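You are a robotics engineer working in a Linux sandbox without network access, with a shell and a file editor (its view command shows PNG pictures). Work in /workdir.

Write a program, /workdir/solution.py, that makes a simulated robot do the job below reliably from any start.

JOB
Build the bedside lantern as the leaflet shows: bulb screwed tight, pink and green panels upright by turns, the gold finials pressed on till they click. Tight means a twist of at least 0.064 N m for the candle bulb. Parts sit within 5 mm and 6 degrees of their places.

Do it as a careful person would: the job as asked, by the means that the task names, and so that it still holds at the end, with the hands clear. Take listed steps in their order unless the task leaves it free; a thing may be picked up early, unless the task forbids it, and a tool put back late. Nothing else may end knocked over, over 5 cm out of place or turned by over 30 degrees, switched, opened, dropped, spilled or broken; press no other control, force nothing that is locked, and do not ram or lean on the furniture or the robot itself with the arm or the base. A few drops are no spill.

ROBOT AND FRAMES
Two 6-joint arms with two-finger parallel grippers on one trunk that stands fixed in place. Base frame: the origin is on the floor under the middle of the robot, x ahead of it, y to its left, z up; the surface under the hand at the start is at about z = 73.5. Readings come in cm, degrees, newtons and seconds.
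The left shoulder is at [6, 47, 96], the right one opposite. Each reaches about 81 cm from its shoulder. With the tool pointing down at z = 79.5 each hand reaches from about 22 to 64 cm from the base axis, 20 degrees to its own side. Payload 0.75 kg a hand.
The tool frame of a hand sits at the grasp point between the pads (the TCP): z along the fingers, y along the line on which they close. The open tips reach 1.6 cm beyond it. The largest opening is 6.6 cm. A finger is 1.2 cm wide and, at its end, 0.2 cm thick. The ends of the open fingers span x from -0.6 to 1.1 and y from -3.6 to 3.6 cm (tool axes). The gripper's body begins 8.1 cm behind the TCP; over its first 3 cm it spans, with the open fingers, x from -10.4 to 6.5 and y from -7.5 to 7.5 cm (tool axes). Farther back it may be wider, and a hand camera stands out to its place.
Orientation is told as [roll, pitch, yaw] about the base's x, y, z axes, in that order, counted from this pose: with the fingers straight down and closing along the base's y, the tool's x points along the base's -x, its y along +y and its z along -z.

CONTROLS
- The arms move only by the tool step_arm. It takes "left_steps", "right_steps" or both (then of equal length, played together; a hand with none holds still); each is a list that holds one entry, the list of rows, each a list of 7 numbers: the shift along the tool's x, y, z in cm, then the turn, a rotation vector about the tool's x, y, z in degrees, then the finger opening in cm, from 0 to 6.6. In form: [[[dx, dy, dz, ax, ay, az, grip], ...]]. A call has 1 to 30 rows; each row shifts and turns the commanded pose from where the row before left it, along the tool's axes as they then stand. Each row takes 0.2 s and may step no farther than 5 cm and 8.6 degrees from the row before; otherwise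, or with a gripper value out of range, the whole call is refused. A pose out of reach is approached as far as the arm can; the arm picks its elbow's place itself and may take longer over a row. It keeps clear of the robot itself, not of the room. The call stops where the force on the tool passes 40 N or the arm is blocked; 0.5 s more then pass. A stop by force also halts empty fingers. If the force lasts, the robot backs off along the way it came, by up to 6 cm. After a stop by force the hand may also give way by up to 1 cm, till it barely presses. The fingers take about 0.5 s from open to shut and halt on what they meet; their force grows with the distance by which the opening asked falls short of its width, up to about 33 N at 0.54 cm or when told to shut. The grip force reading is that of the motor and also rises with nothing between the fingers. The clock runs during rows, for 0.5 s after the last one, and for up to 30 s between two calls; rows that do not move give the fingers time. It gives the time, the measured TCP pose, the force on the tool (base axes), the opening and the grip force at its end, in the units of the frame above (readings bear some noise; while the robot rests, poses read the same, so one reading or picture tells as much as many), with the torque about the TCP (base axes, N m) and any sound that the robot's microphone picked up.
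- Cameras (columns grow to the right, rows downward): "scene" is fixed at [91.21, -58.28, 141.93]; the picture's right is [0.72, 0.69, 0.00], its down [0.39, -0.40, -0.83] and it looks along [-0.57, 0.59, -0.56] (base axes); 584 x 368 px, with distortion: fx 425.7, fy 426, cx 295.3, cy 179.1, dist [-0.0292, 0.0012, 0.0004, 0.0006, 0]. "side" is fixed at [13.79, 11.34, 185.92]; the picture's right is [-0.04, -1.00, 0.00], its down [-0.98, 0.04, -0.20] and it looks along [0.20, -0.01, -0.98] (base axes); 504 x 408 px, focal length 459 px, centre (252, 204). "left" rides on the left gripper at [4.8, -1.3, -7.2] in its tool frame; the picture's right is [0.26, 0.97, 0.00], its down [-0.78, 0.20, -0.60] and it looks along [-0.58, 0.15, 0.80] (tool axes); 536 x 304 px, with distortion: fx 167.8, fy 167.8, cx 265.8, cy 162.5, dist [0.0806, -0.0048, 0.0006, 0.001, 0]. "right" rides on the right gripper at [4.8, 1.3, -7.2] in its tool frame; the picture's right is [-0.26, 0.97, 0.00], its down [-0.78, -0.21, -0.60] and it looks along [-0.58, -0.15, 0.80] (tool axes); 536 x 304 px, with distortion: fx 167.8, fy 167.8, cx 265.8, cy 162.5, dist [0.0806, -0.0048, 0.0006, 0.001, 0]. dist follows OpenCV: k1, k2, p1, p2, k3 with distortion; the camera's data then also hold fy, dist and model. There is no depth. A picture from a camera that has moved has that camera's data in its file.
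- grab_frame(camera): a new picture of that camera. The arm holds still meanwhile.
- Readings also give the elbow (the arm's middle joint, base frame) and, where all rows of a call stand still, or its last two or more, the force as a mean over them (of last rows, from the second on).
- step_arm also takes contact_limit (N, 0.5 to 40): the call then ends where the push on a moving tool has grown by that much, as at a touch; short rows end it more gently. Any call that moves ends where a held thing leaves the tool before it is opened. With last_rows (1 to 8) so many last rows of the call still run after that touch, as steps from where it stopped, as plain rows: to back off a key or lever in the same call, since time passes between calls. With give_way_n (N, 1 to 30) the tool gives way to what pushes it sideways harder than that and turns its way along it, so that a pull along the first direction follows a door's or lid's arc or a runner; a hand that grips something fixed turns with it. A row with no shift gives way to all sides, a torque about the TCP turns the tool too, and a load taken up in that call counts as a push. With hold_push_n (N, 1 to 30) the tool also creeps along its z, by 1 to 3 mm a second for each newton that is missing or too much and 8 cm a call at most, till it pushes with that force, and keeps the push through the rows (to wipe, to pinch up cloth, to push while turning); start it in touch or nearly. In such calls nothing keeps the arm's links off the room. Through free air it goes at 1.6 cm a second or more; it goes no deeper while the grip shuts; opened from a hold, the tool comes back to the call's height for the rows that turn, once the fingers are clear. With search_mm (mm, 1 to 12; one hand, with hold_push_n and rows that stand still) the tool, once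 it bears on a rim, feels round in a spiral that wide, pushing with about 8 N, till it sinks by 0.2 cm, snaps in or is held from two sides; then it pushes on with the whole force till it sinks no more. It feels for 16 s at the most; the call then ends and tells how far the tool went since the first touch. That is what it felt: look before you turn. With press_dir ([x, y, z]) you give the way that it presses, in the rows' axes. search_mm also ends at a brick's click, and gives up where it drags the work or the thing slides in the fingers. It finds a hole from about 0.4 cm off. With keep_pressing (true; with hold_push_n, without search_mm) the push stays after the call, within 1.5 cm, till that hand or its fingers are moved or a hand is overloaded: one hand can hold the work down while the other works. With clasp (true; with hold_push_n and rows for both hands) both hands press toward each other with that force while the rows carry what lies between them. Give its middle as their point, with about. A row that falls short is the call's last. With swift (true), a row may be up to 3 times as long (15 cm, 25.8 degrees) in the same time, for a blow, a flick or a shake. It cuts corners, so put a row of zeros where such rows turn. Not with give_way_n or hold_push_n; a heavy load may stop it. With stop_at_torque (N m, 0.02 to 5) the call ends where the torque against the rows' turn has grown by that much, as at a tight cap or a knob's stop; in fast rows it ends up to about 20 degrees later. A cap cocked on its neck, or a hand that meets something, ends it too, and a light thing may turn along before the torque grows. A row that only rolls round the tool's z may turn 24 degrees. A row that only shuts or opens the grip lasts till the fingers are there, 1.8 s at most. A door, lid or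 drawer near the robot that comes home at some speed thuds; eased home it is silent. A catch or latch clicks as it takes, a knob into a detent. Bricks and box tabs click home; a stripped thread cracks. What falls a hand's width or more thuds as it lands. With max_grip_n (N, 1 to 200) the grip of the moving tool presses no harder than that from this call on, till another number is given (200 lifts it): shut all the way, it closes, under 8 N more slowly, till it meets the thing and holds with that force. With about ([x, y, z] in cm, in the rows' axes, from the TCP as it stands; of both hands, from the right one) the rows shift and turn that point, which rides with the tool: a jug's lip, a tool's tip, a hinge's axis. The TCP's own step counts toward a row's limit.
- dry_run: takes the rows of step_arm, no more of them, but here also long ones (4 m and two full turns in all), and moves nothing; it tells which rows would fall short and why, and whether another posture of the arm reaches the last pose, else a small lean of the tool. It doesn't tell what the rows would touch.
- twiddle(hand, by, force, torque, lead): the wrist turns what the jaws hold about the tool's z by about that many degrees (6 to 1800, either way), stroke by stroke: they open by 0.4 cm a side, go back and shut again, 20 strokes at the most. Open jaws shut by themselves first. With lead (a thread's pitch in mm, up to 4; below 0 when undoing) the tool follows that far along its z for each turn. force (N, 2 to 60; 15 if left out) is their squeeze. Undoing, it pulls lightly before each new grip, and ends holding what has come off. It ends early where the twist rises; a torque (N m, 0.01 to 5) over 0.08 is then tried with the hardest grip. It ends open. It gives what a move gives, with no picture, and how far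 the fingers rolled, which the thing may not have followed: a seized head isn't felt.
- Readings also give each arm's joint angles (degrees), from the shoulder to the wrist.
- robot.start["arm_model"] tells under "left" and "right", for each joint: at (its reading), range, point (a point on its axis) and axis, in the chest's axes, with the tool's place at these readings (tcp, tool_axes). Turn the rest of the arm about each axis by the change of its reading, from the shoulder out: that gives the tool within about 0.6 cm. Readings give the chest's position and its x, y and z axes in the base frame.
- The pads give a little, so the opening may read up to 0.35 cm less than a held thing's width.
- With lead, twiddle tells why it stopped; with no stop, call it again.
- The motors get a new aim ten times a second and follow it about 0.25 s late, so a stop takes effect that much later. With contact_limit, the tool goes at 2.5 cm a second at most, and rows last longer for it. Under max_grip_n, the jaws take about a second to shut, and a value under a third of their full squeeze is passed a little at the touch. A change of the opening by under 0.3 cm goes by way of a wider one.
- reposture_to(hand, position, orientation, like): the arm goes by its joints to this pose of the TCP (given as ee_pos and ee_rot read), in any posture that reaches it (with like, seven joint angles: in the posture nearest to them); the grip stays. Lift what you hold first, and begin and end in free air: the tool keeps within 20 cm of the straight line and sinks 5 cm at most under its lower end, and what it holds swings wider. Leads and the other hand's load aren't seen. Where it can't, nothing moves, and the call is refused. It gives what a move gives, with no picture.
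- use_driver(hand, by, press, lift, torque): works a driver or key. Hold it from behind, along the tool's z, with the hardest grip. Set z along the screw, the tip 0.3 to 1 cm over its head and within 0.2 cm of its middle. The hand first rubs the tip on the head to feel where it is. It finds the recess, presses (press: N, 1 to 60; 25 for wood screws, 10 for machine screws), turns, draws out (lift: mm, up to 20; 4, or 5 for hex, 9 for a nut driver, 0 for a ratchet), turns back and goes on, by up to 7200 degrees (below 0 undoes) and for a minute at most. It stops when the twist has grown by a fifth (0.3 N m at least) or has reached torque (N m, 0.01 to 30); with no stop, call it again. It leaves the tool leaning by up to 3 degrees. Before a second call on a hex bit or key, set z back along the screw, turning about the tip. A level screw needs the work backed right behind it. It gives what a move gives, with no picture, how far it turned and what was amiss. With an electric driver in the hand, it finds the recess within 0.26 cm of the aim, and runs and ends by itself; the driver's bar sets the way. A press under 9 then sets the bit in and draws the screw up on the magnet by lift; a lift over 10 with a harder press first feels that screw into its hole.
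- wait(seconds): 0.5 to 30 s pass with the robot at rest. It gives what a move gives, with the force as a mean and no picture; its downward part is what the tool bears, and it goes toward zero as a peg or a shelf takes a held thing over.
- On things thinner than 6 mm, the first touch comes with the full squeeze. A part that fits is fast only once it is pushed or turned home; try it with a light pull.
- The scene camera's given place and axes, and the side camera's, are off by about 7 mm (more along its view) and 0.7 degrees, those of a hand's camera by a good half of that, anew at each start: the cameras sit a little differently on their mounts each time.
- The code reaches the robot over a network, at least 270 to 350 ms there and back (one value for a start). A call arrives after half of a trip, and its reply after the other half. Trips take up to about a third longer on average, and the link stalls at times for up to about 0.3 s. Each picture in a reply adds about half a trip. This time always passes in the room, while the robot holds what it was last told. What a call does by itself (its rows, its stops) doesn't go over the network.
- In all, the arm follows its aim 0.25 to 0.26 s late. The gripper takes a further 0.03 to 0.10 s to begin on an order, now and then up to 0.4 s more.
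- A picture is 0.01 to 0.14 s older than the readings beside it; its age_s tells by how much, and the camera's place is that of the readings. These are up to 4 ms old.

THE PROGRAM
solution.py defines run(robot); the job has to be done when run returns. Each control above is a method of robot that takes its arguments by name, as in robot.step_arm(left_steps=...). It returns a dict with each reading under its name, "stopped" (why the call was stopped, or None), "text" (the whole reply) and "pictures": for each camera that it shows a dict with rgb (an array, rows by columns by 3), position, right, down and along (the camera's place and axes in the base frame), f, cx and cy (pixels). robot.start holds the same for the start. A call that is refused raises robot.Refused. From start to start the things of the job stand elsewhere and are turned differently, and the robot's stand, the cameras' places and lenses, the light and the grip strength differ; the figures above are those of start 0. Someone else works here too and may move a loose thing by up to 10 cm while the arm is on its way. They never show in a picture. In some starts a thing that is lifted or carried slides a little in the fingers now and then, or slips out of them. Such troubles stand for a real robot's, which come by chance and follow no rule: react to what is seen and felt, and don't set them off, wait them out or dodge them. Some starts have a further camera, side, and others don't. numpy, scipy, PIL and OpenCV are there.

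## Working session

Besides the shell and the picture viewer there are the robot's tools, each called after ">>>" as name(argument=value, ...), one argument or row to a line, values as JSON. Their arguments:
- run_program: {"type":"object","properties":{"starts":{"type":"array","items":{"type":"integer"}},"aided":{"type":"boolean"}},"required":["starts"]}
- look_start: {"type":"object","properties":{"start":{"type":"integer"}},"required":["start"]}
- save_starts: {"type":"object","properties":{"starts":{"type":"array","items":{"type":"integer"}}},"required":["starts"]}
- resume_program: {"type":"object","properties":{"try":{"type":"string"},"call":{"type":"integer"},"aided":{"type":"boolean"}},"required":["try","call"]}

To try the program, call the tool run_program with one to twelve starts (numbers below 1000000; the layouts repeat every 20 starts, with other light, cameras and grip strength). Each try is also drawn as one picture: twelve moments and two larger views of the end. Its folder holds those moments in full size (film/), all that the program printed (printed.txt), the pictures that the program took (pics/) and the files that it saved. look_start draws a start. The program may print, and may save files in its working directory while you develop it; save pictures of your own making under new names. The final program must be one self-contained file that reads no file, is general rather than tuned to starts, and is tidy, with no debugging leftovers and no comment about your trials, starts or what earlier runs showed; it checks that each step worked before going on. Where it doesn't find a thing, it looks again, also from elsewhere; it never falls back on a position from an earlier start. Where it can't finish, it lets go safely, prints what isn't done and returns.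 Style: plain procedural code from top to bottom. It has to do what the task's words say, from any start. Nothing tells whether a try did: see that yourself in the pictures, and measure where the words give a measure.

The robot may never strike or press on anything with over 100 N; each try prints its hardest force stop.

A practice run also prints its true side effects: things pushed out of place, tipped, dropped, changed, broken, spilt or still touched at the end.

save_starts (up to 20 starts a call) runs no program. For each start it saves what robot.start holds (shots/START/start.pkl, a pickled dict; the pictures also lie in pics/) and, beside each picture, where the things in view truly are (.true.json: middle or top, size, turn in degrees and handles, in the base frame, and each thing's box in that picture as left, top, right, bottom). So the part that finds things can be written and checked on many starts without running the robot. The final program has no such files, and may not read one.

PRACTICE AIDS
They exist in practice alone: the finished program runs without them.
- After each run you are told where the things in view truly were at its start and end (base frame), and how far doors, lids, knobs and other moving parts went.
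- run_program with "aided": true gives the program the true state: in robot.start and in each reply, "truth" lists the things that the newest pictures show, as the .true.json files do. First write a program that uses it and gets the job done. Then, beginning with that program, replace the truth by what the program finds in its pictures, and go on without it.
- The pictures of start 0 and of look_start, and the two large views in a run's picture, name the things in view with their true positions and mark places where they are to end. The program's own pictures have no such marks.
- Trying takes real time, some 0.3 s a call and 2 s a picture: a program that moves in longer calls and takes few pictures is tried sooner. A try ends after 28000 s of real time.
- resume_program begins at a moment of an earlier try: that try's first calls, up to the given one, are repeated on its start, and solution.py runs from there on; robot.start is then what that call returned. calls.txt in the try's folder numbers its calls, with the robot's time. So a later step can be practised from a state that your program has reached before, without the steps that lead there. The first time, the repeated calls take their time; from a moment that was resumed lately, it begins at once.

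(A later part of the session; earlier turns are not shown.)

```bash
cd /workdir && md5sum solution.py final_v10.py && wc -l src/*.py
```

```text
918b93129ceffe4a3fd2f26435142d1e  solution.py
918b93129ceffe4a3fd2f26435142d1e  final_v10.py
  110 src/p1.py
  112 src/p2.py
  294 src/p3.py
  221 src/p4.py
  297 src/p5.py
  405 src/p6.py
  359 src/p7.py
 1798 total
```

```bash
cd /workdir && cat src/p6.py
```

```text
# ---------------------------------------------------------------- choosing grasps

LIFT = shift(z=2.7)     # takes any part out of its seat
WIDTH = {"base": 2.68, "bulb": 3.54, "post": 1.4, "pink": 0.42, "green": 0.42, "crown": 2.3, "finial": 1.8}
DEPTH = {"base": 0.6, "bulb": 1.2, "post": 2.0, "pink": 1.5, "green": 1.5, "crown": 2.3, "finial": 1.2}
SYMMETRY = {"base": 20, "bulb": 20, "post": 20, "pink": 180, "green": 180, "crown": 60, "finial": 20}
GLASS_GRIP = 20


def grasps(height, beyond, tilts, turns=(0,)):
    """Tool poses in a part's frame: the pads meet its axis at this height, so far beyond the TCP."""
    return [shift(z=height) @ spin(angle) @ pitch(-tilt) @ DOWN @ shift(-0.1, 0, -beyond)
            for tilt in tilts for angle in turns]


GRASPS = {"base": grasps(4.5, 0.7, (0, 15, 28, 40)),
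          "bulb": grasps(5.0, 0.5, (0, 15, 28, 40, 50)),
          "post": grasps(12, 0.7, (0, 10, 20, 30, 40)) + grasps(12, 1.3, (50, 60)),
          "pink": grasps(13, 0.7, (0, 10, -10, 20, -20, 28)),
          "green": grasps(13, 0.7, (0, 10, -10, 20, -20, 28)),
          "crown": grasps(3.2, 0.3, (0, 15, 28, 40), (0, 30)),
          "finial": grasps(1.15, 0.9, (0, 15, 28, 40, -15, -28, -40)) + grasps(1.15, 1.2, (48, 58, -48, -58))}
ACROSS = (90, -90, -108, -122, -135)     # tilts that only serve to lay a lying part down again, turned another way
SIDE_GRASPS = {"bulb": grasps(5.0, 0.5, ACROSS), "post": grasps(8, 1.3, ACROSS), "finial": grasps(1.15, 1.2, ACROSS)}


def kind_of(name):
    return name.split()[0]


def gape(kind):
    return WIDTH[kind] + 1.6


def strain(side, pose):
    """How awkward this pose is for an arm."""
    if not reachable(side, pose):
        return np.inf
    _, _, _, roll, bend, twist = joints_for(side, pose) / DEG
    return ((max(0, stretch(side, pose) - 56) / 4) ** 2 + (roll / 70) ** 2 + (twist / 200) ** 2
            + (max(0, 30 - bend) / 15) ** 2 + (8 * pose[2, 1]) ** 2)


def best_turn(side, kind, pose, grasp, cloud, bound=np.inf):
    """Of the turns that leave a part looking the same, the one that is easiest to handle at this pose.

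    Gives the cost and the turn."""
    turns, best = turned(0, 360, SYMMETRY[kind]), (bound, None)
    strains = [max(strain(side, pose @ each @ grasp), strain(side, LIFT @ pose @ each @ grasp)) for each in turns]
    floor = min(ground(pose[:3, 3]), lowest(pose, [(kind, np.eye(4))]))
    for k in np.argsort(strains):
        cost, hand = strains[k], pose @ turns[k] @ grasp
        if cost >= best[0] - 0.05:
            break
        room = clearance(side, hand, outfit(gape(kind)), cloud)
        cost += max(0, 1 - room) ** 2 + 20 * max(0, 0.15 - min(room, lowest(hand, outfit(0)) - floor))
        if cost < best[0]:
            cost += way_up(side, LIFT @ hand, outfit(WIDTH[kind], (kind, inverse(grasp))), cloud)[0]
        if cost < best[0]:
            best = cost, turns[k]
    return best if best[1] is not None else (np.inf, None)


def seat_pose(seat):
    return pose_of(seat[0]) @ seat[1]


def offset_from(name, seat):
    """Where a part's foot is, seen from a seat with z upward, and by how many degrees it leans from it."""
    relative = inverse(seat_pose(seat)) @ pose_of(name)
    foot = seat[1][:3, :3] @ relative[:3, 3] if lies(seat[1]) else relative[:3, 3]
    return foot, np.arccos(min(1, relative[2, 2])) / DEG


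def occupant(seat):
    return next((name for name in bodies() if kind_of(name) in WIDTH and not carrier(name) and name != seat[0]
                 and length(offset_from(name, seat)[0] * [1, 1, 0.7]) < 1.4), None)


def best_move(kind, sources, seat, bound=12):
    """The easiest way to take one of the sources (name -> pose) to a seat: cost, side, name and grasp."""
    best, cloud = (bound, None, None, None), obstacles(occupant(seat), "base" * (kind == "base"))
    clouds = {name: obstacles(name) for name in sources}
    for grasp, side in itertools.product((SIDE_GRASPS if lies(seat[1]) else GRASPS)[kind], SIDES):
        cost = 1.5 * (1 + grasp[2, 2])
        near = [name for name, pose in sources.items() if length(pose[:3, 3] - SHOULDER[side]) < 82]
        if near and cost < best[0]:
            cost += best_turn(side, kind, seat_pose(seat), grasp, cloud, best[0] - cost)[0]
        for name in near:
            if cost < best[0] - 0.05:
                more, each = best_turn(side, kind, sources[name], grasp, clouds[name], best[0] - cost)
                if each is not None:
                    best = cost + more, side, name, each @ grasp
    return best


def next_move(names, seat, relays):
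    """Side, part, grasp and seat of the next move toward filling a seat, by way of a relay if need be."""
    kind, sources = kind_of(names[0]), {name: pose_of(name) for name in names}
    best = *best_move(kind, sources, seat), seat
    for relay in relays:
        if best[0] > 2.5:
            onward = 2 + best_move(kind, {"": seat_pose(relay)}, seat, best[0] - 2)[0]
            if onward < best[0]:
                cost, *move = best_move(kind, sources, relay, best[0] - onward)
                if move[0]:
                    best = onward + cost, *move, relay
    note("plan", best[0], best[1], best[2], "relay" * (best[4] is not seat), best[1] and np.arccos(-best[3][2, 2]) / DEG)
    if best[1] is None:
        raise Trouble(f"there is no way to bring the {names[0]} to its place")
    return best[1:]


def floor_plan(*ignored):
    """Where things stand on the table, seen from above, as a tree to search."""
    cloud = obstacles(*ignored)
    return KDTree(cloud[(cloud[:, 2] > MAT_TOP + 0.1) & (cloud[:, 2] < SAFE_HEIGHT), :2])


def free_spots(margin, room, count, *ignored):
    """Seats on the mat, well apart, with this much room round them: those nearest to both arms."""
    half = MAT_HALF[0] - margin
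    spots = np.array([[x, y, 0] for x in np.arange(-half, half, 1.5) for y in range(-30, 31)])
    world = apply(pose_of("mat"), spots)[:, :2]
    cost = np.maximum(*(length(world - SHOULDER[side][:2]) for side in SIDES))
    cost[floor_plan(*ignored).query(world)[0] < room] = np.inf
    seats = []
    while len(seats) < count and cost.min() < np.inf:
        seats.append(("mat", shift(*spots[np.argmin(cost)])))
        cost[length(spots - spots[np.argmin(cost)]) < 4] = np.inf
    return seats


# ---------------------------------------------------------------- picking and placing

NUDGES = [(0, 0), (0, 0), (0, 0.22), (0, -0.22), (0.2, 0), (-0.2, 0), (0, 0), (0.15, 0.35), (-0.15, -0.35)]
SKEW = 20       # degrees by which a panel is turned out of line while it passes the posts and their sockets


def doubt(name):
    """The spread by which a thing may have shifted unseen."""
    if carrier(name):
        return np.array([0.35, 0, 0.5, 3, 5, 3] if name == "crown" else [0.35, 0, 0.5, 0, 5, 0])
    lean = 2 * (kind_of(name) in HOLDERS)
    return np.array([0.5, 0.5, 0, lean, lean, 8] if loose(name) else [0.15, 0.15, 0.4, 3, 3, 2])


def refit(name, pictures, slides=(0,)):
    """Fits a thing anew, as if it had shifted or slid down so far.  Keeps a clearly better fit, and tells if so."""
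    before = snapshot()
    best = max(0.5, agreement([name], pictures)[1] + 0.12), before
    for slide in slides:
        things[name] = {**things[name], "pose": things[name]["pose"] @ shift(z=-slide)}
        loosen(name, doubt(name))
        for picture in pictures:
            learn_from(picture, [name])
        share = agreement([name], pictures)[1]
        note("again", name, best[0] - 0.12, share, known["mean"][things[name]["slot"]] - before[0][things[name]["slot"]], slide)
        if share >= best[0]:
            best = share, snapshot()
        go_back(before)
    go_back(best[1])
    return best[1] is not before


def inspect(robot, side, *names, free=True):
    """Looks, also with a hand that watches the base, and makes sure that things are where they are taken to be."""
    names = [name for name in names if name not in (None, "mat")]
    for name in names:
        loosen(name, doubt(name) * (0.03 if carrier(name) else 0.1))
    cameras = [OTHER[side]] * ("base" in names and arms[OTHER[side]]["watching"]) + [side]
    pictures = [look(robot, camera, free) for camera in cameras]
    note("inspect", *["%s %.0f/%.2f" % (name, *picture["match"].get(name, (0, 0))) for name in names for picture in pictures])
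    for name in names:
        matches = np.array([picture["match"].get(member, (0, 0)) for picture in pictures for member in family(name)])
        due, met = matches[:, 0].sum(), matches.prod(1).sum()
        if due < 8 or met > due * (0.8 if carrier(name) else 0.55) or (name == "bulb" and "base" in names):
            continue
        slid = carrier(name) and kind_of(name) != "finial" and (met < 0.3 * due or not holding(side, kind_of(name)))
        if refit(name, pictures, range(5 if slid else 1)) or carrier(name) or (due < 30 and not loose(name)):
            continue
        if met < 0.3 * due / (1 + known["faint"].count(name)):
            known["faint"].append(name)
            raise Trouble(f"the {name} isn't where it was")
    return pictures


def reach_for(robot, side, name, grasp):
    """Brings the open hand round a part, from above and in stages, looking at each."""
    kind, planned, pictures = kind_of(name), pose_of(name) @ grasp, []
    parts = outfit(gape(kind))
    make_room(robot, OTHER[side], pose_of(name)[:3, 3])
    cross(robot, side, way_up(side, planned, parts, obstacles())[1][-1], gape(kind))
    for stage in range(5):
        pictures += inspect(robot, side, name)
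        if kind == "finial" and loose(name) and stage == 1:
            try_rests(name, pictures, 0.06)
        goal = pose_of(name) @ grasp
        if length(rotation_of(inverse(planned) @ goal)) > 20 * DEG or stretch(side, goal) > REACH + 0.5:
            raise Trouble(f"the {name} doesn't lie as it seemed")
        miss = (inverse(goal) @ pose_of(side))[:3, 3]
        note("at", name, miss)
        if length(miss) < 0.25 or stage == 4:
            break
        path = way_up(side, goal, parts, obstacles())[1] if stage == 0 else [goal]
        follow(robot, side, path[:1:-1] or path[-1:], 1.2 if stage else 2.4)


def empty(side):
    return arms[side]["opening"] < 0.2


def holding(side, kind):
    """Whether the fingers stand as they should on a part of this kind."""
    return 0.72 * WIDTH[kind] - 0.1 < arms[side]["opening"] < WIDTH[kind] + 0.3


def shut(robot, side, name):
    kind = kind_of(name)
    set_grip(robot, side, 0, max_grip_n=GLASS_GRIP if kind == "bulb" else 200)
    note("opening", arms[side]["opening"])
    if not holding(side, kind):
        set_grip(robot, side, gape(kind))
        raise Trouble(f"the fingers missed the {name}")


def open_up(robot, side, kind):
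    """Eases the push, then opens the fingers."""
    arm = arms[side]
    arm["way"] = np.zeros(6)
    rows = rows_to(side, command_for(side, arm["angles"]))
    arm["grip"] = gape(kind)
    play(robot, side, rows + [[0, 0, 0, 0, 0, 0, arm["grip"]]])


def check_load(robot, side, *others, free=True):
    name = arms[side]["held"]
    if empty(side):
        raise Trouble(f"the {name} has slipped out of the fingers")
    inspect(robot, side, name, *others, free=free)


def take(robot, side, name, grasp):
    """Grips a part.  The pads centre it and square it up between them."""
    kind, parent = kind_of(name), things[name]["parent"]
    reach_for(robot, side, name, grasp)
    shut(robot, side, name)
    arms[side].update(held=name, origin=(parent, inverse(pose_of(parent)) @ pose_of(name)))
    miss = inverse(pose_of(side)) @ pose_of(name) @ grasp
    held = shift(*miss[:3, 3] * [1, 0, 1]) @ turn(rotation_of(miss) * [0, 1, kind not in PANELS]) @ inverse(grasp)
    spread = [0.08, 0.04, 0.08, 2, 2, 2] if kind == "crown" else [0.08, 0.04, 0.08, 0.4, 0.8, 0.5]
    declare(name, spread, kind, side, held, np.array([0, 0, 0.7]))


def pick(robot, side, name, grasp):
    take(robot, side, name, grasp)
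    follow(robot, side, [LIFT @ pose_of(side)], 1.2)
    check_load(robot, side)
    note("held", known["mean"][things[name]["slot"]])


def hand_at(side, target, height, skew=0):
    """Tool pose that has the held part at this height over a target pose."""
    return shift(z=height) @ target @ spin(skew) @ inverse(load_of(side)[1])


def bring(robot, side, seat):
    """Carries the held part to just over a seat.  Gives the seat, turned as the part is."""
    arm, name = arms[side], arms[side]["held"]
    kind = kind_of(name)
    if seat[0] == "base":
        watch(robot, OTHER[side])
    else:
        make_room(robot, OTHER[side], seat_pose(seat)[:3, 3])
    for stage in range(2):
        load, cloud = load_of(side), obstacles()
        each = best_turn(side, kind, seat_pose(seat), inverse(load[1]), cloud)[1]
        if each is None:
            known["goal"] = arm["origin"]
            raise Trouble(f"the {name} can't be brought to its place as it is held")
        hands = {skew: hand_at(side, seat_pose(seat) @ each, LIFT[2, 3], skew)
                 for skew in ((SKEW, -SKEW) if kind in PANELS else (0,))}
        arm["skew"] = min(hands, key=lambda skew: (strain(side, hands[skew]), stretch(side, hands[skew])))
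        path = way_up(side, hands[arm["skew"]], outfit(WIDTH[kind], load), cloud)[1]
        if stage == 0 or abs(joints_for(side, path[-1]) - arm["angles"]).max() > 10 * DEG:
            cross(robot, side, path[-1])
        if stage == 1:
            follow(robot, side, path[:1:-1] or path[-1:], 2.4)
        check_load(robot, side, seat[0])
    return seat[0], seat[1] @ each


def hover(robot, side, seat):
    """Brings the held part from above to just over a seat, and checks it there."""
    name, skew = arms[side]["held"], arms[side]["skew"]
    height = DEPTH[kind_of(name)] + (1.0 if skew else 0.6)
    for _ in range(3):
        heights = [height + 0.8] * int(offset_from(name, seat)[0][2] < height + 0.4) + [height]
        follow(robot, side, [hand_at(side, seat_pose(seat), each, skew) for each in heights], 0.9)
        check_load(robot, side, seat[0])
        foot = offset_from(name, seat)[0]
        note("hover", foot, offset_from(name, seat)[1], known["mean"][things[name]["slot"]])
        if length(foot[:2]) < 0.35 and foot[2] > height - 0.45:
            break


def square_up(robot, side, seat):
    """Takes a skewed panel down between two sockets and wiggles it into line; their round sides centre it.

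    Gives the shift of the aim that keeps the panel right over the slot."""
    def path(*steps):
        return [hand_at(side, seat_pose(seat) @ shift(*trim + along * X), 1.65, share * arms[side]["skew"])
                for share, along in steps]

    def miss():
        return offset_from(arms[side]["held"], seat)[0] * [1, 1, 0]

    trim = np.zeros(3)
    follow(robot, side, path((1, 0), (0.3, 0)), 0.7)
    note("skewed", offset_from(arms[side]["held"], seat)[0], arms[side]["force"])
    trim -= 0.6 * miss()
    follow(robot, side, path((0.1, 0.25), (0, -0.25), (0, 0)), 0.25, True)
    for _ in range(3):
        if abs(miss()[1]) < 0.11:
            break
        note("trim", offset_from(arms[side]["held"], seat)[0])
        trim -= 0.7 * miss()
        follow(robot, side, path((0, 0)), 0.25, True)
    note("square", offset_from(arms[side]["held"], seat)[0], arms[side]["force"])
    return trim


def lower(robot, side, seat, trim):
    """Lowers the held part in short steps, so that it can only bear lightly on a rim.  Tells if it went in."""
    name = arms[side]["held"]
    depth = DEPTH[kind_of(name)]
    height = depth - 0.4
    for k in itertools.count():
        follow(robot, side, [hand_at(side, seat_pose(seat) @ shift(*trim), height)], 0.5, k > 0 or trim.any())
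        foot = offset_from(name, seat)[0]
        lag = max(0, foot[2] - height)
        note("lower", height, foot, arms[side]["force"])
        if known["snapped"] or height < 0 or lag > 0.55:
            return known["snapped"] or (foot[2] < min(0.8, depth - 0.5) and length(foot[:2]) < 0.55)
        height = -0.2 - lag if foot[2] < depth - 0.6 else height - (0.3 if foot[2] > depth - 0.15 else 0.6)


def press_home(robot, side):
    """Pushes the held finial on ever harder, till it snaps.  Tells whether it did."""
    for force in (7, 12, 17, 22):
        if not known["snapped"]:
            push(robot, side, force, pose_of(arms[side]["held"])[:3, 3])
            note("press", pose_of(arms[side]["held"])[:3, 3], arms[side]["force"])
    return known["snapped"]


def insert(robot, side, seat):
    """Sets the held part into a seat.  Whenever it lands on the rim, it is looked at and tried anew.

    A finial that twice goes onto its pin without snapping stays there, to be pressed with a better grip."""
    name, entries = arms[side]["held"], 0
    for nudge in NUDGES:
        nudge = apply(spin(heading(pose_of(side)[:3, 1]) - 90), [*nudge, 0])
        nudged = seat[0], shift(*nudge @ pose_of(seat[0])[:3, :3]) @ seat[1]
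        hover(robot, side, nudged)
        trim = square_up(robot, side, nudged) if arms[side]["skew"] else np.zeros(3)
        known["snapped"] = False
        if lower(robot, side, nudged, trim):
            entries += 1
            if seat[0] != "crown" or press_home(robot, side) or entries == 2:
                return
        loosen(name, doubt(name) * [0.15, 0.2, 0.15, 0.2, 0.25, 0.2])
    known["goal"] = arms[side]["origin"]
    raise Trouble(f"the {name} doesn't go into its place")


def let_go(robot, side, seat):
    """Leaves the held part resting in a seat, takes the hand up and looks at the part."""
    name = arms[side]["held"]
    free, sunk = seat[0] in (None, "mat"), 0.05 if kind_of(name) in PANELS else 0.25
    pose = shift(*(inverse(pose_of(seat[0])) @ pose_of(name) - seat[1])[:2, 3] * free) @ seat[1]
    spread = [0.2, 0.2, 0.02, 0, 0, 2] if free else [0.06, 0.06, sunk, 1.5, 1.5, 1.5]
    declare(name, spread, kind_of(name), seat[0], pose)
    arms[side]["held"] = None
    open_up(robot, side, kind_of(name))
    if seat[0] == "crown" and known["snapped"]:
        known["done"].add(name)
    inspect(robot, side, name, seat[0], free=False)
    rise(robot, side)
    inspect(robot, side, name, seat[0])
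    note("placed", name, *offset_from(name, seat))


def place(robot, side, seat):
    seat = bring(robot, side, seat)
    insert(robot, side, seat)
    let_go(robot, side, seat)


def press_again(robot, side, name, grasp, seat):
    """Presses home a finial that sits loose on its pin.  It is never pulled, as that could lift the crown."""
    known["snapped"] = False
    take(robot, side, name, grasp)
    press_home(robot, side)
    let_go(robot, side, (seat[0], seat[1] @ spin(heading((inverse(seat_pose(seat)) @ pose_of(name))[:3, 0]))))
```

```bash
cd /workdir && cat src/p7.py
```

```text
# ---------------------------------------------------------------- looking round

COUNTS = {"base": 1, "crown": 1, "post": 6, "green": 3, "pink": 3, "bulb": 1, "finial": 6, "ring": 1}
NAMES = {kind: [f"{kind} {k + 1}" for k in range(count)] if count > 1 else [kind] for kind, count in COUNTS.items()}
SEATS = {"bulb": [("base", shift(z=4.2))], "post": [("base", corner @ shift(z=2)) for corner in CORNERS],
         "pink": [("base", slot @ shift(z=2)) for slot in SLOTS], "crown": [("base", shift(z=15.76))],
         "finial": [("crown", corner @ shift(z=1.08)) for corner in CORNERS]}
SEATS["green"] = SEATS["pink"]
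VIEWS = {"right": [(-12, -48), (0, -44), (-13, -31), (-2, -26), (-8, -8), (7, -12)],
         "left": [(-16, 30), (-6, 35), (3, 28), (-16, 16), (-6, 19), (4, 10), (-4, 0)]}


def find_mat(robot):
    """Finds the mat that the kit lies on; if need be, looks again with the hands held higher."""
    pictures = robot.start["pictures"]
    for _ in range(3):
        prepared = [prepare(pictures[camera], camera) for camera in pictures]
        for pose in proposals("mat", prepared, turned(-15, 15.1, 1.5)):
            declare("mat", [1.5, 1.5, 0, 0, 0, 1.5], "mat", None, pose)
            return
        for side in SIDES:
            follow(robot, side, [leaned(side, shift(z=6) @ pose_of(side), pose_of(side)[:3, 3] - 300 * Z)])
        pictures = {camera: robot.grab_frame(camera=camera)["pictures"][camera] for camera in pictures}
    raise Trouble("the kit wasn't found")


def missing():
    return [name for kind in WIDTH for name in NAMES[kind] if name not in things]


def free_seats(kind):
    return [seat for seat in SEATS.get(kind, []) if present(seat[0]) and not occupant(seat)]


def has_gone(name, pictures):
    """Whether these pictures show that a thing is no longer at or near its place."""
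    due, share = agreement([name], pictures)
    if due < (12 if loose(name) else 30) or share > 0.45 * due / (due + 5) or refit(name, pictures):
        return False
    note("poor", name, due, share)
    if loose(name):
        return True
    return paper_of(name, pictures) != kind_of(name) if kind_of(name) in PANELS else share < 0.3


def review(pictures):
    """Brings what is known up to date with these pictures: drops what has gone, and seeks what is missing."""
    angles = {side: arms[side]["angles"] for side in SIDES}
    for name in [name for names in NAMES.values() for name in names]:
        if present(name) and not carrier(name) and name not in known["done"] and has_gone(name, pictures):
            note("gone", name)
            del things[name]
    for _ in range(2):
        for kind, names in NAMES.items():
            wanted = [name for name in names if name not in things]
            if wanted:
                find(wanted, pictures, free_seats(kind))
            for name in filter(present, wanted):
                if kind == "finial" and loose(name):
                    try_rests(name, pictures, 0.01)
                if kind in HOLDERS and f"holder of {name}" not in things:
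                    declare(f"holder of {name}", [0.1, 0.1, 0, 0, 0, 1], HOLDERS[kind], None, pose_of(name))
    for side in SIDES:
        set_angles(side, angles[side])
    note("missing", missing())


def take_views(robot, side, points, distance):
    park(robot, OTHER[side])
    pictures = []
    for point in points:
        cross(robot, side, view_of(side, point, distance), None if arms[side]["held"] else 6.6)
        pictures.append(look(robot, side))
    return pictures


def survey(robot, count):
    """Looks over the whole kit, each time from other places, and a second time if something is missing."""
    pictures = []
    for offset in (ring_of(4 * (count > 0), 0, 1, 137 * count), ring_of(4, 0, 1, 137 * count + 200)):
        for side, views in VIEWS.items():
            pictures += take_views(robot, side, apply(pose_of("mat"), [[x, y, 0] for x, y in views]) + offset, 38)
        review(pictures)
        if not missing():
            break


def look_round(robot, spot):
    """Looks closely at what is round a spot."""
    side = min(SIDES, key=lambda side: length(spot - SHOULDER[side]))
    points = np.array([[spot[0] + x, spot[1] + y, MAT_TOP] for x, y in ((-7, -9), (2, -8), (2, 8), (-7, 9))])
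    review(take_views(robot, side, points, 35))


# ---------------------------------------------------------------- the job

THREAD = 0.255      # cm that the bulb sinks in a turn
ROUNDS = 12


def farthest_first(seats, side):
    return sorted(seats, key=lambda seat: -length(seat_pose(seat)[:3, 3] - SHOULDER[side]))


def sits(kind, seat):
    """Whether a seat holds a part of this kind as it should."""
    name = occupant(seat)
    if name is None or kind_of(name) != kind or (kind == "finial" and name not in known["done"]):
        return False
    foot, lean = offset_from(name, seat)
    if kind in PANELS:      # once between the rails, a panel drops to the slot's floor and the posts centre it
        return abs(foot[1]) < 0.45 and foot[2] < 0.9 and lean < 6.5
    return length(foot[:2]) < 0.45 and foot[2] < 0.45 and lean < 5.5


def relays_for(names, seat):
    """Seats where a part may rest on its way, to be taken up again by the other hand or in another way."""
    kind = kind_of(names[0])
    relays = free_spots(2, 6, 5) if kind == "finial" else [other for other in free_seats(kind) if other is not seat]
    if any(lies(pose_of(name)) for name in names) and kind in SIDE_GRASPS:
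        spots = free_spots(10, 15, 1, *names) + free_spots(10, 10, 1, *names)
        relays += [("mat", spot @ rest) for _, spot in spots for rest in RESTS[kind][1][::3]]
    return relays


def fill(robot, kind, seats):
    """Fills these seats, one after the other, with parts of a kind, and then looks whether all sit well."""
    if all(sits(kind, seat) for seat in seats):
        return
    for k, seat in enumerate(seats):
        for tries in itertools.count():
            if sits(kind, seat):
                break
            checkpoint()
            names = [name for name in filter(present, NAMES[kind])
                     if name not in map(occupant, seats[:k]) and name not in known["done"]]
            if not names or tries > 4:
                raise Trouble(f"no {kind} could be put in its place")
            side = next((side for side in SIDES if arms[side]["held"]), None)
            if side:
                place(robot, side, known["goal"])
            elif kind == "finial" and occupant(seat):
                press_again(robot, *next_move([occupant(seat)], seat, []))
            else:
                names = [occupant(seat)] if occupant(seat) else names
                side, name, grasp, known["goal"] = next_move(names, seat, relays_for(names, seat))
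                pick(robot, side, name, grasp)
                place(robot, side, known["goal"])
    if kind != "bulb":
        look_round(robot, seat_pose(SEATS["bulb"][0])[:3, 3])
    note("sits", [(occupant(seat), *offset_from(occupant(seat), seat)) for seat in seats if occupant(seat)])
    if not all(sits(kind, seat) for seat in seats):
        raise Trouble(f"a {kind} doesn't sit as it should")


def put_back(robot):
    """Sets what the hands hold back where it came from."""
    for side in SIDES:
        if arms[side]["held"]:
            place(robot, side, arms[side]["origin"])


def stretch_for(base):
    """How far an arm has to stretch for the hardest slot, were the base to stand so.

    The left hand takes up the panels; the right one can only have them by way of a slot that both reach."""
    hands = [[LIFT @ base @ slot @ each @ grasp for each in turned(0, 360, 180) for grasp in GRASPS["pink"]]
             for _, slot in SEATS["pink"]]
    left, right = (np.array([min(stretch(side, hand) for hand in choice) for choice in hands]) for side in SIDES)
    both = np.maximum(left, right)
    return np.minimum(left, np.maximum(right, np.minimum(np.roll(both, 2), np.roll(both, -2)))).max()


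def way_for_base():
    """The short, free slide along the mat that brings the base's slots well within reach; none if they are."""
    base, room = pose_of("base"), floor_plan("base")
    if stretch_for(base) < REACH - 0.7:
        return np.zeros(3)
    ways = [way for way in map(np.array, itertools.product(range(-12, 1), range(-5, 6), [0]))
            if apply(inverse(pose_of("mat")), base[:3, 3] + way)[0] > 7.5 - MAT_HALF[0]
            and room.query(np.linspace(0, way)[:, :2] + base[:2, 3])[0].min() >= min(11, room.query(base[:2, 3])[0])]
    return min(ways, default=np.zeros(3), key=lambda way: max(stretch_for(shift(*way) @ base), REACH - 1.7)
               + 0.1 * length(way) + 0.8 * (length(way) > 4.5))


def draw_base_near(robot):
    """Slides the empty base toward the robot, if it stands too far off to be built on."""
    way = way_for_base()
    if len(family("base")) > 1 or not way.any():
        return
    put_back(robot)
    side, _, grasp, _ = next_move(["base"], (None, shift(*way) @ pose_of("base")), [])
    reach_for(robot, side, "base", grasp)
    shut(robot, side, "base")
    start, aim, gone = pose_of(side), np.zeros(3), np.zeros(3)
    for _ in range(2):      # the soft arm trails by the base's friction, which the second pull makes up
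        follow(robot, side, [shift(*aim + (way - gone) * k / 4) @ start for k in range(1, 5)], 0.6, True)
        aim, gone = aim + way - gone, (pose_of(side) - start)[:3, 3] * [1, 1, 0]
    things["base"]["pivot"] = things["base"]["pivot"] + gone
    loosen("base", doubt("base"))
    open_up(robot, side, "base")
    inspect(robot, side, "base", free=False)
    rise(robot, side)
    inspect(robot, side, "base")
    note("drawn", pose_of("base")[:3, 3], way, stretch_for(pose_of("base")))


def stroke(robot, side):
    """Turns the gripped bulb on, pressing it lightly, till the twist rises.  Gives the degrees turned."""
    arm = arms[side]
    push(robot, side, 4, pose_of(side)[:3, 3])
    before, step = arm["angles"][5], shift(z=THREAD * 8 / 360) @ spin(8)
    rows = [row for _ in range(30) for row in rows_to(side, arm["command"] @ step)]
    reply = call(robot, "step_arm", **{side + "_steps": [rows]}, stop_at_torque=0.1)
    if reply["stopped"]:
        resume_control(robot, side)
    note("stroke", (arm["angles"][5] - before) / DEG, reply[side + "_moment"], arm["force"], arm["opening"])
    return (arm["angles"][5] - before) / DEG * SIGN[side]


def tighten(robot):
    """Screws the bulb in, stroke by stroke, till it has sunk and twice won't turn on."""
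    checkpoint()
    side = min(SIDES, key=lambda side: length(pose_of("base")[:3, 3] - SHOULDER[side]))
    seat, stops = SEATS["bulb"][0], 0

    def start_pose():
        axis = apply(seat_pose(seat), [0, 0, offset_from("bulb", seat)[0][2] + 5.5])
        return leaned(side, hand_over(side, axis, 0, 120), axis)

    reach_for(robot, side, "bulb", inverse(pose_of("bulb")) @ start_pose())
    for _ in range(12):
        shut(robot, side, "bulb")
        degrees = stroke(robot, side)
        open_up(robot, side, "bulb")
        things["bulb"]["pivot"] = things["bulb"]["pivot"] - Z * THREAD * degrees / 360
        loosen("base", [0.2, 0.2, 0, 0, 0, 8])
        follow(robot, side, [start_pose()], 3.6)
        inspect(robot, side, "bulb", "base")
        stops = stops + 1 if degrees < (200 if stops == 0 else 60) else 0
        note("bulb", *offset_from("bulb", seat), pose_of("base")[:2, 3], heading(pose_of("base")[:3, 0]))
        if stops >= 2 and offset_from("bulb", seat)[0][2] < -0.5:
            known["done"].add("bulb")
            rise(robot, side)
            return
        follow(robot, side, [start_pose()], 1.2)
    raise Trouble("the bulb doesn't get tight")


def panel_seats(kind):
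    """Every other slot: pink begins with the slot that is hardest to reach."""
    farthest = farthest_first(SEATS[kind], "left")[0]
    first = known.setdefault("first slot", [seat is farthest for seat in SEATS[kind]].index(True))
    return farthest_first(SEATS[kind][(first + PANELS.index(kind)) % 2::2], "left")


def build(robot):
    """Takes the leaflet's steps in their order, passing over what is done."""
    if not present("base"):
        raise Trouble("the base wasn't found")
    if "bulb" not in known["done"]:
        draw_base_near(robot)
        fill(robot, "bulb", SEATS["bulb"])
        tighten(robot)
    if "crown" not in known["done"]:
        fill(robot, "post", farthest_first(SEATS["post"], "left"))
        for kind in PANELS:
            fill(robot, kind, panel_seats(kind))
        fill(robot, "crown", SEATS["crown"])
        known["done"].update(family("base")[1:])
    if not present("crown"):
        raise Trouble("the crown isn't to be seen")
    fill(robot, "finial", farthest_first(SEATS["finial"], "right"))


def draw_back(robot):
    """Takes the hands up, clear of everything, and forgets what has slipped out of them."""
    for side in SIDES:
        name = arms[side]["held"]
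        if name and empty(side):
            arms[side]["held"] = None
            del things[name]
        elif name and kind_of(name) == "finial":
            for seat in free_seats("finial"):
                if arms[side]["held"] and length(offset_from(name, seat)[0]) < 0.5:
                    let_go(robot, side, seat)
        elif not name and arms[side]["grip"] == 0:
            set_grip(robot, side, min(6.6, arms[side]["opening"] + 1.6))
        rise(robot, side)


def recover(robot, count):
    """After a trouble: finds out anew where things are."""
    spot = pose_of(known["busy"])[:3, 3]
    draw_back(robot)
    look_round(robot, spot)
    if missing():
        survey(robot, count)
    for side in SIDES:
        if arms[side]["held"]:
            loosen(arms[side]["held"], 0.3 * doubt(arms[side]["held"]))


def set_down(robot, side):
    """Lays what a hand holds on a free part of the mat."""
    spot = seat_pose((free_spots(4, 8, 1) or free_spots(2, 0, 1))[0])[:3, 3]
    parts = outfit(arms[side]["opening"], load_of(side))
    path = rising(side, leaned(side, hand_over(side, spot + 15 * Z), spot), parts, 0)
    cross(robot, side, path[-1])
    follow(robot, side, [shift(z=MAT_TOP - lowest(path[0], parts)) @ path[0]], 1.0)
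    name, arms[side]["held"] = arms[side]["held"], None
    del things[name]
    open_up(robot, side, kind_of(name))


def wind_up(robot):
    """Sets down what is still held, and takes the hands clear."""
    try:
        draw_back(robot)
        put_back(robot)
    except Trouble as trouble:
        print(f"While putting a part back: {trouble}.")
    for side in SIDES:
        try:
            if arms[side]["held"]:
                set_down(robot, side)
            park(robot, side)
        except Trouble as trouble:
            print(f"While taking the {side} hand clear: {trouble}.")


def not_done():
    """The steps of the job that aren't known to be done."""
    steps = ["bulb"] * ("bulb" not in known["done"])
    for kind in ("post", *PANELS, "crown", "finial"):
        if sum(present(seat[0]) and sits(kind, seat) for seat in SEATS[kind]) < COUNTS[kind]:
            steps.append(kind)
    return steps


def run(robot):
    set_up(robot.start)
    for count in range(ROUNDS):
        try:
            if "mat" not in things:
                for side in SIDES:
                    resume_control(robot, side)
                find_mat(robot)
                survey(robot, 0)
            else:
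                recover(robot, count)
            build(robot)
            break
        except Trouble as trouble:
            note("TROUBLE", trouble)
            print(f"Trouble: {trouble}.")
    if "mat" in things:
        wind_up(robot)
    print("Not done: " + ", ".join(not_done()) + "." if not_done() else "The lantern is built.")
```

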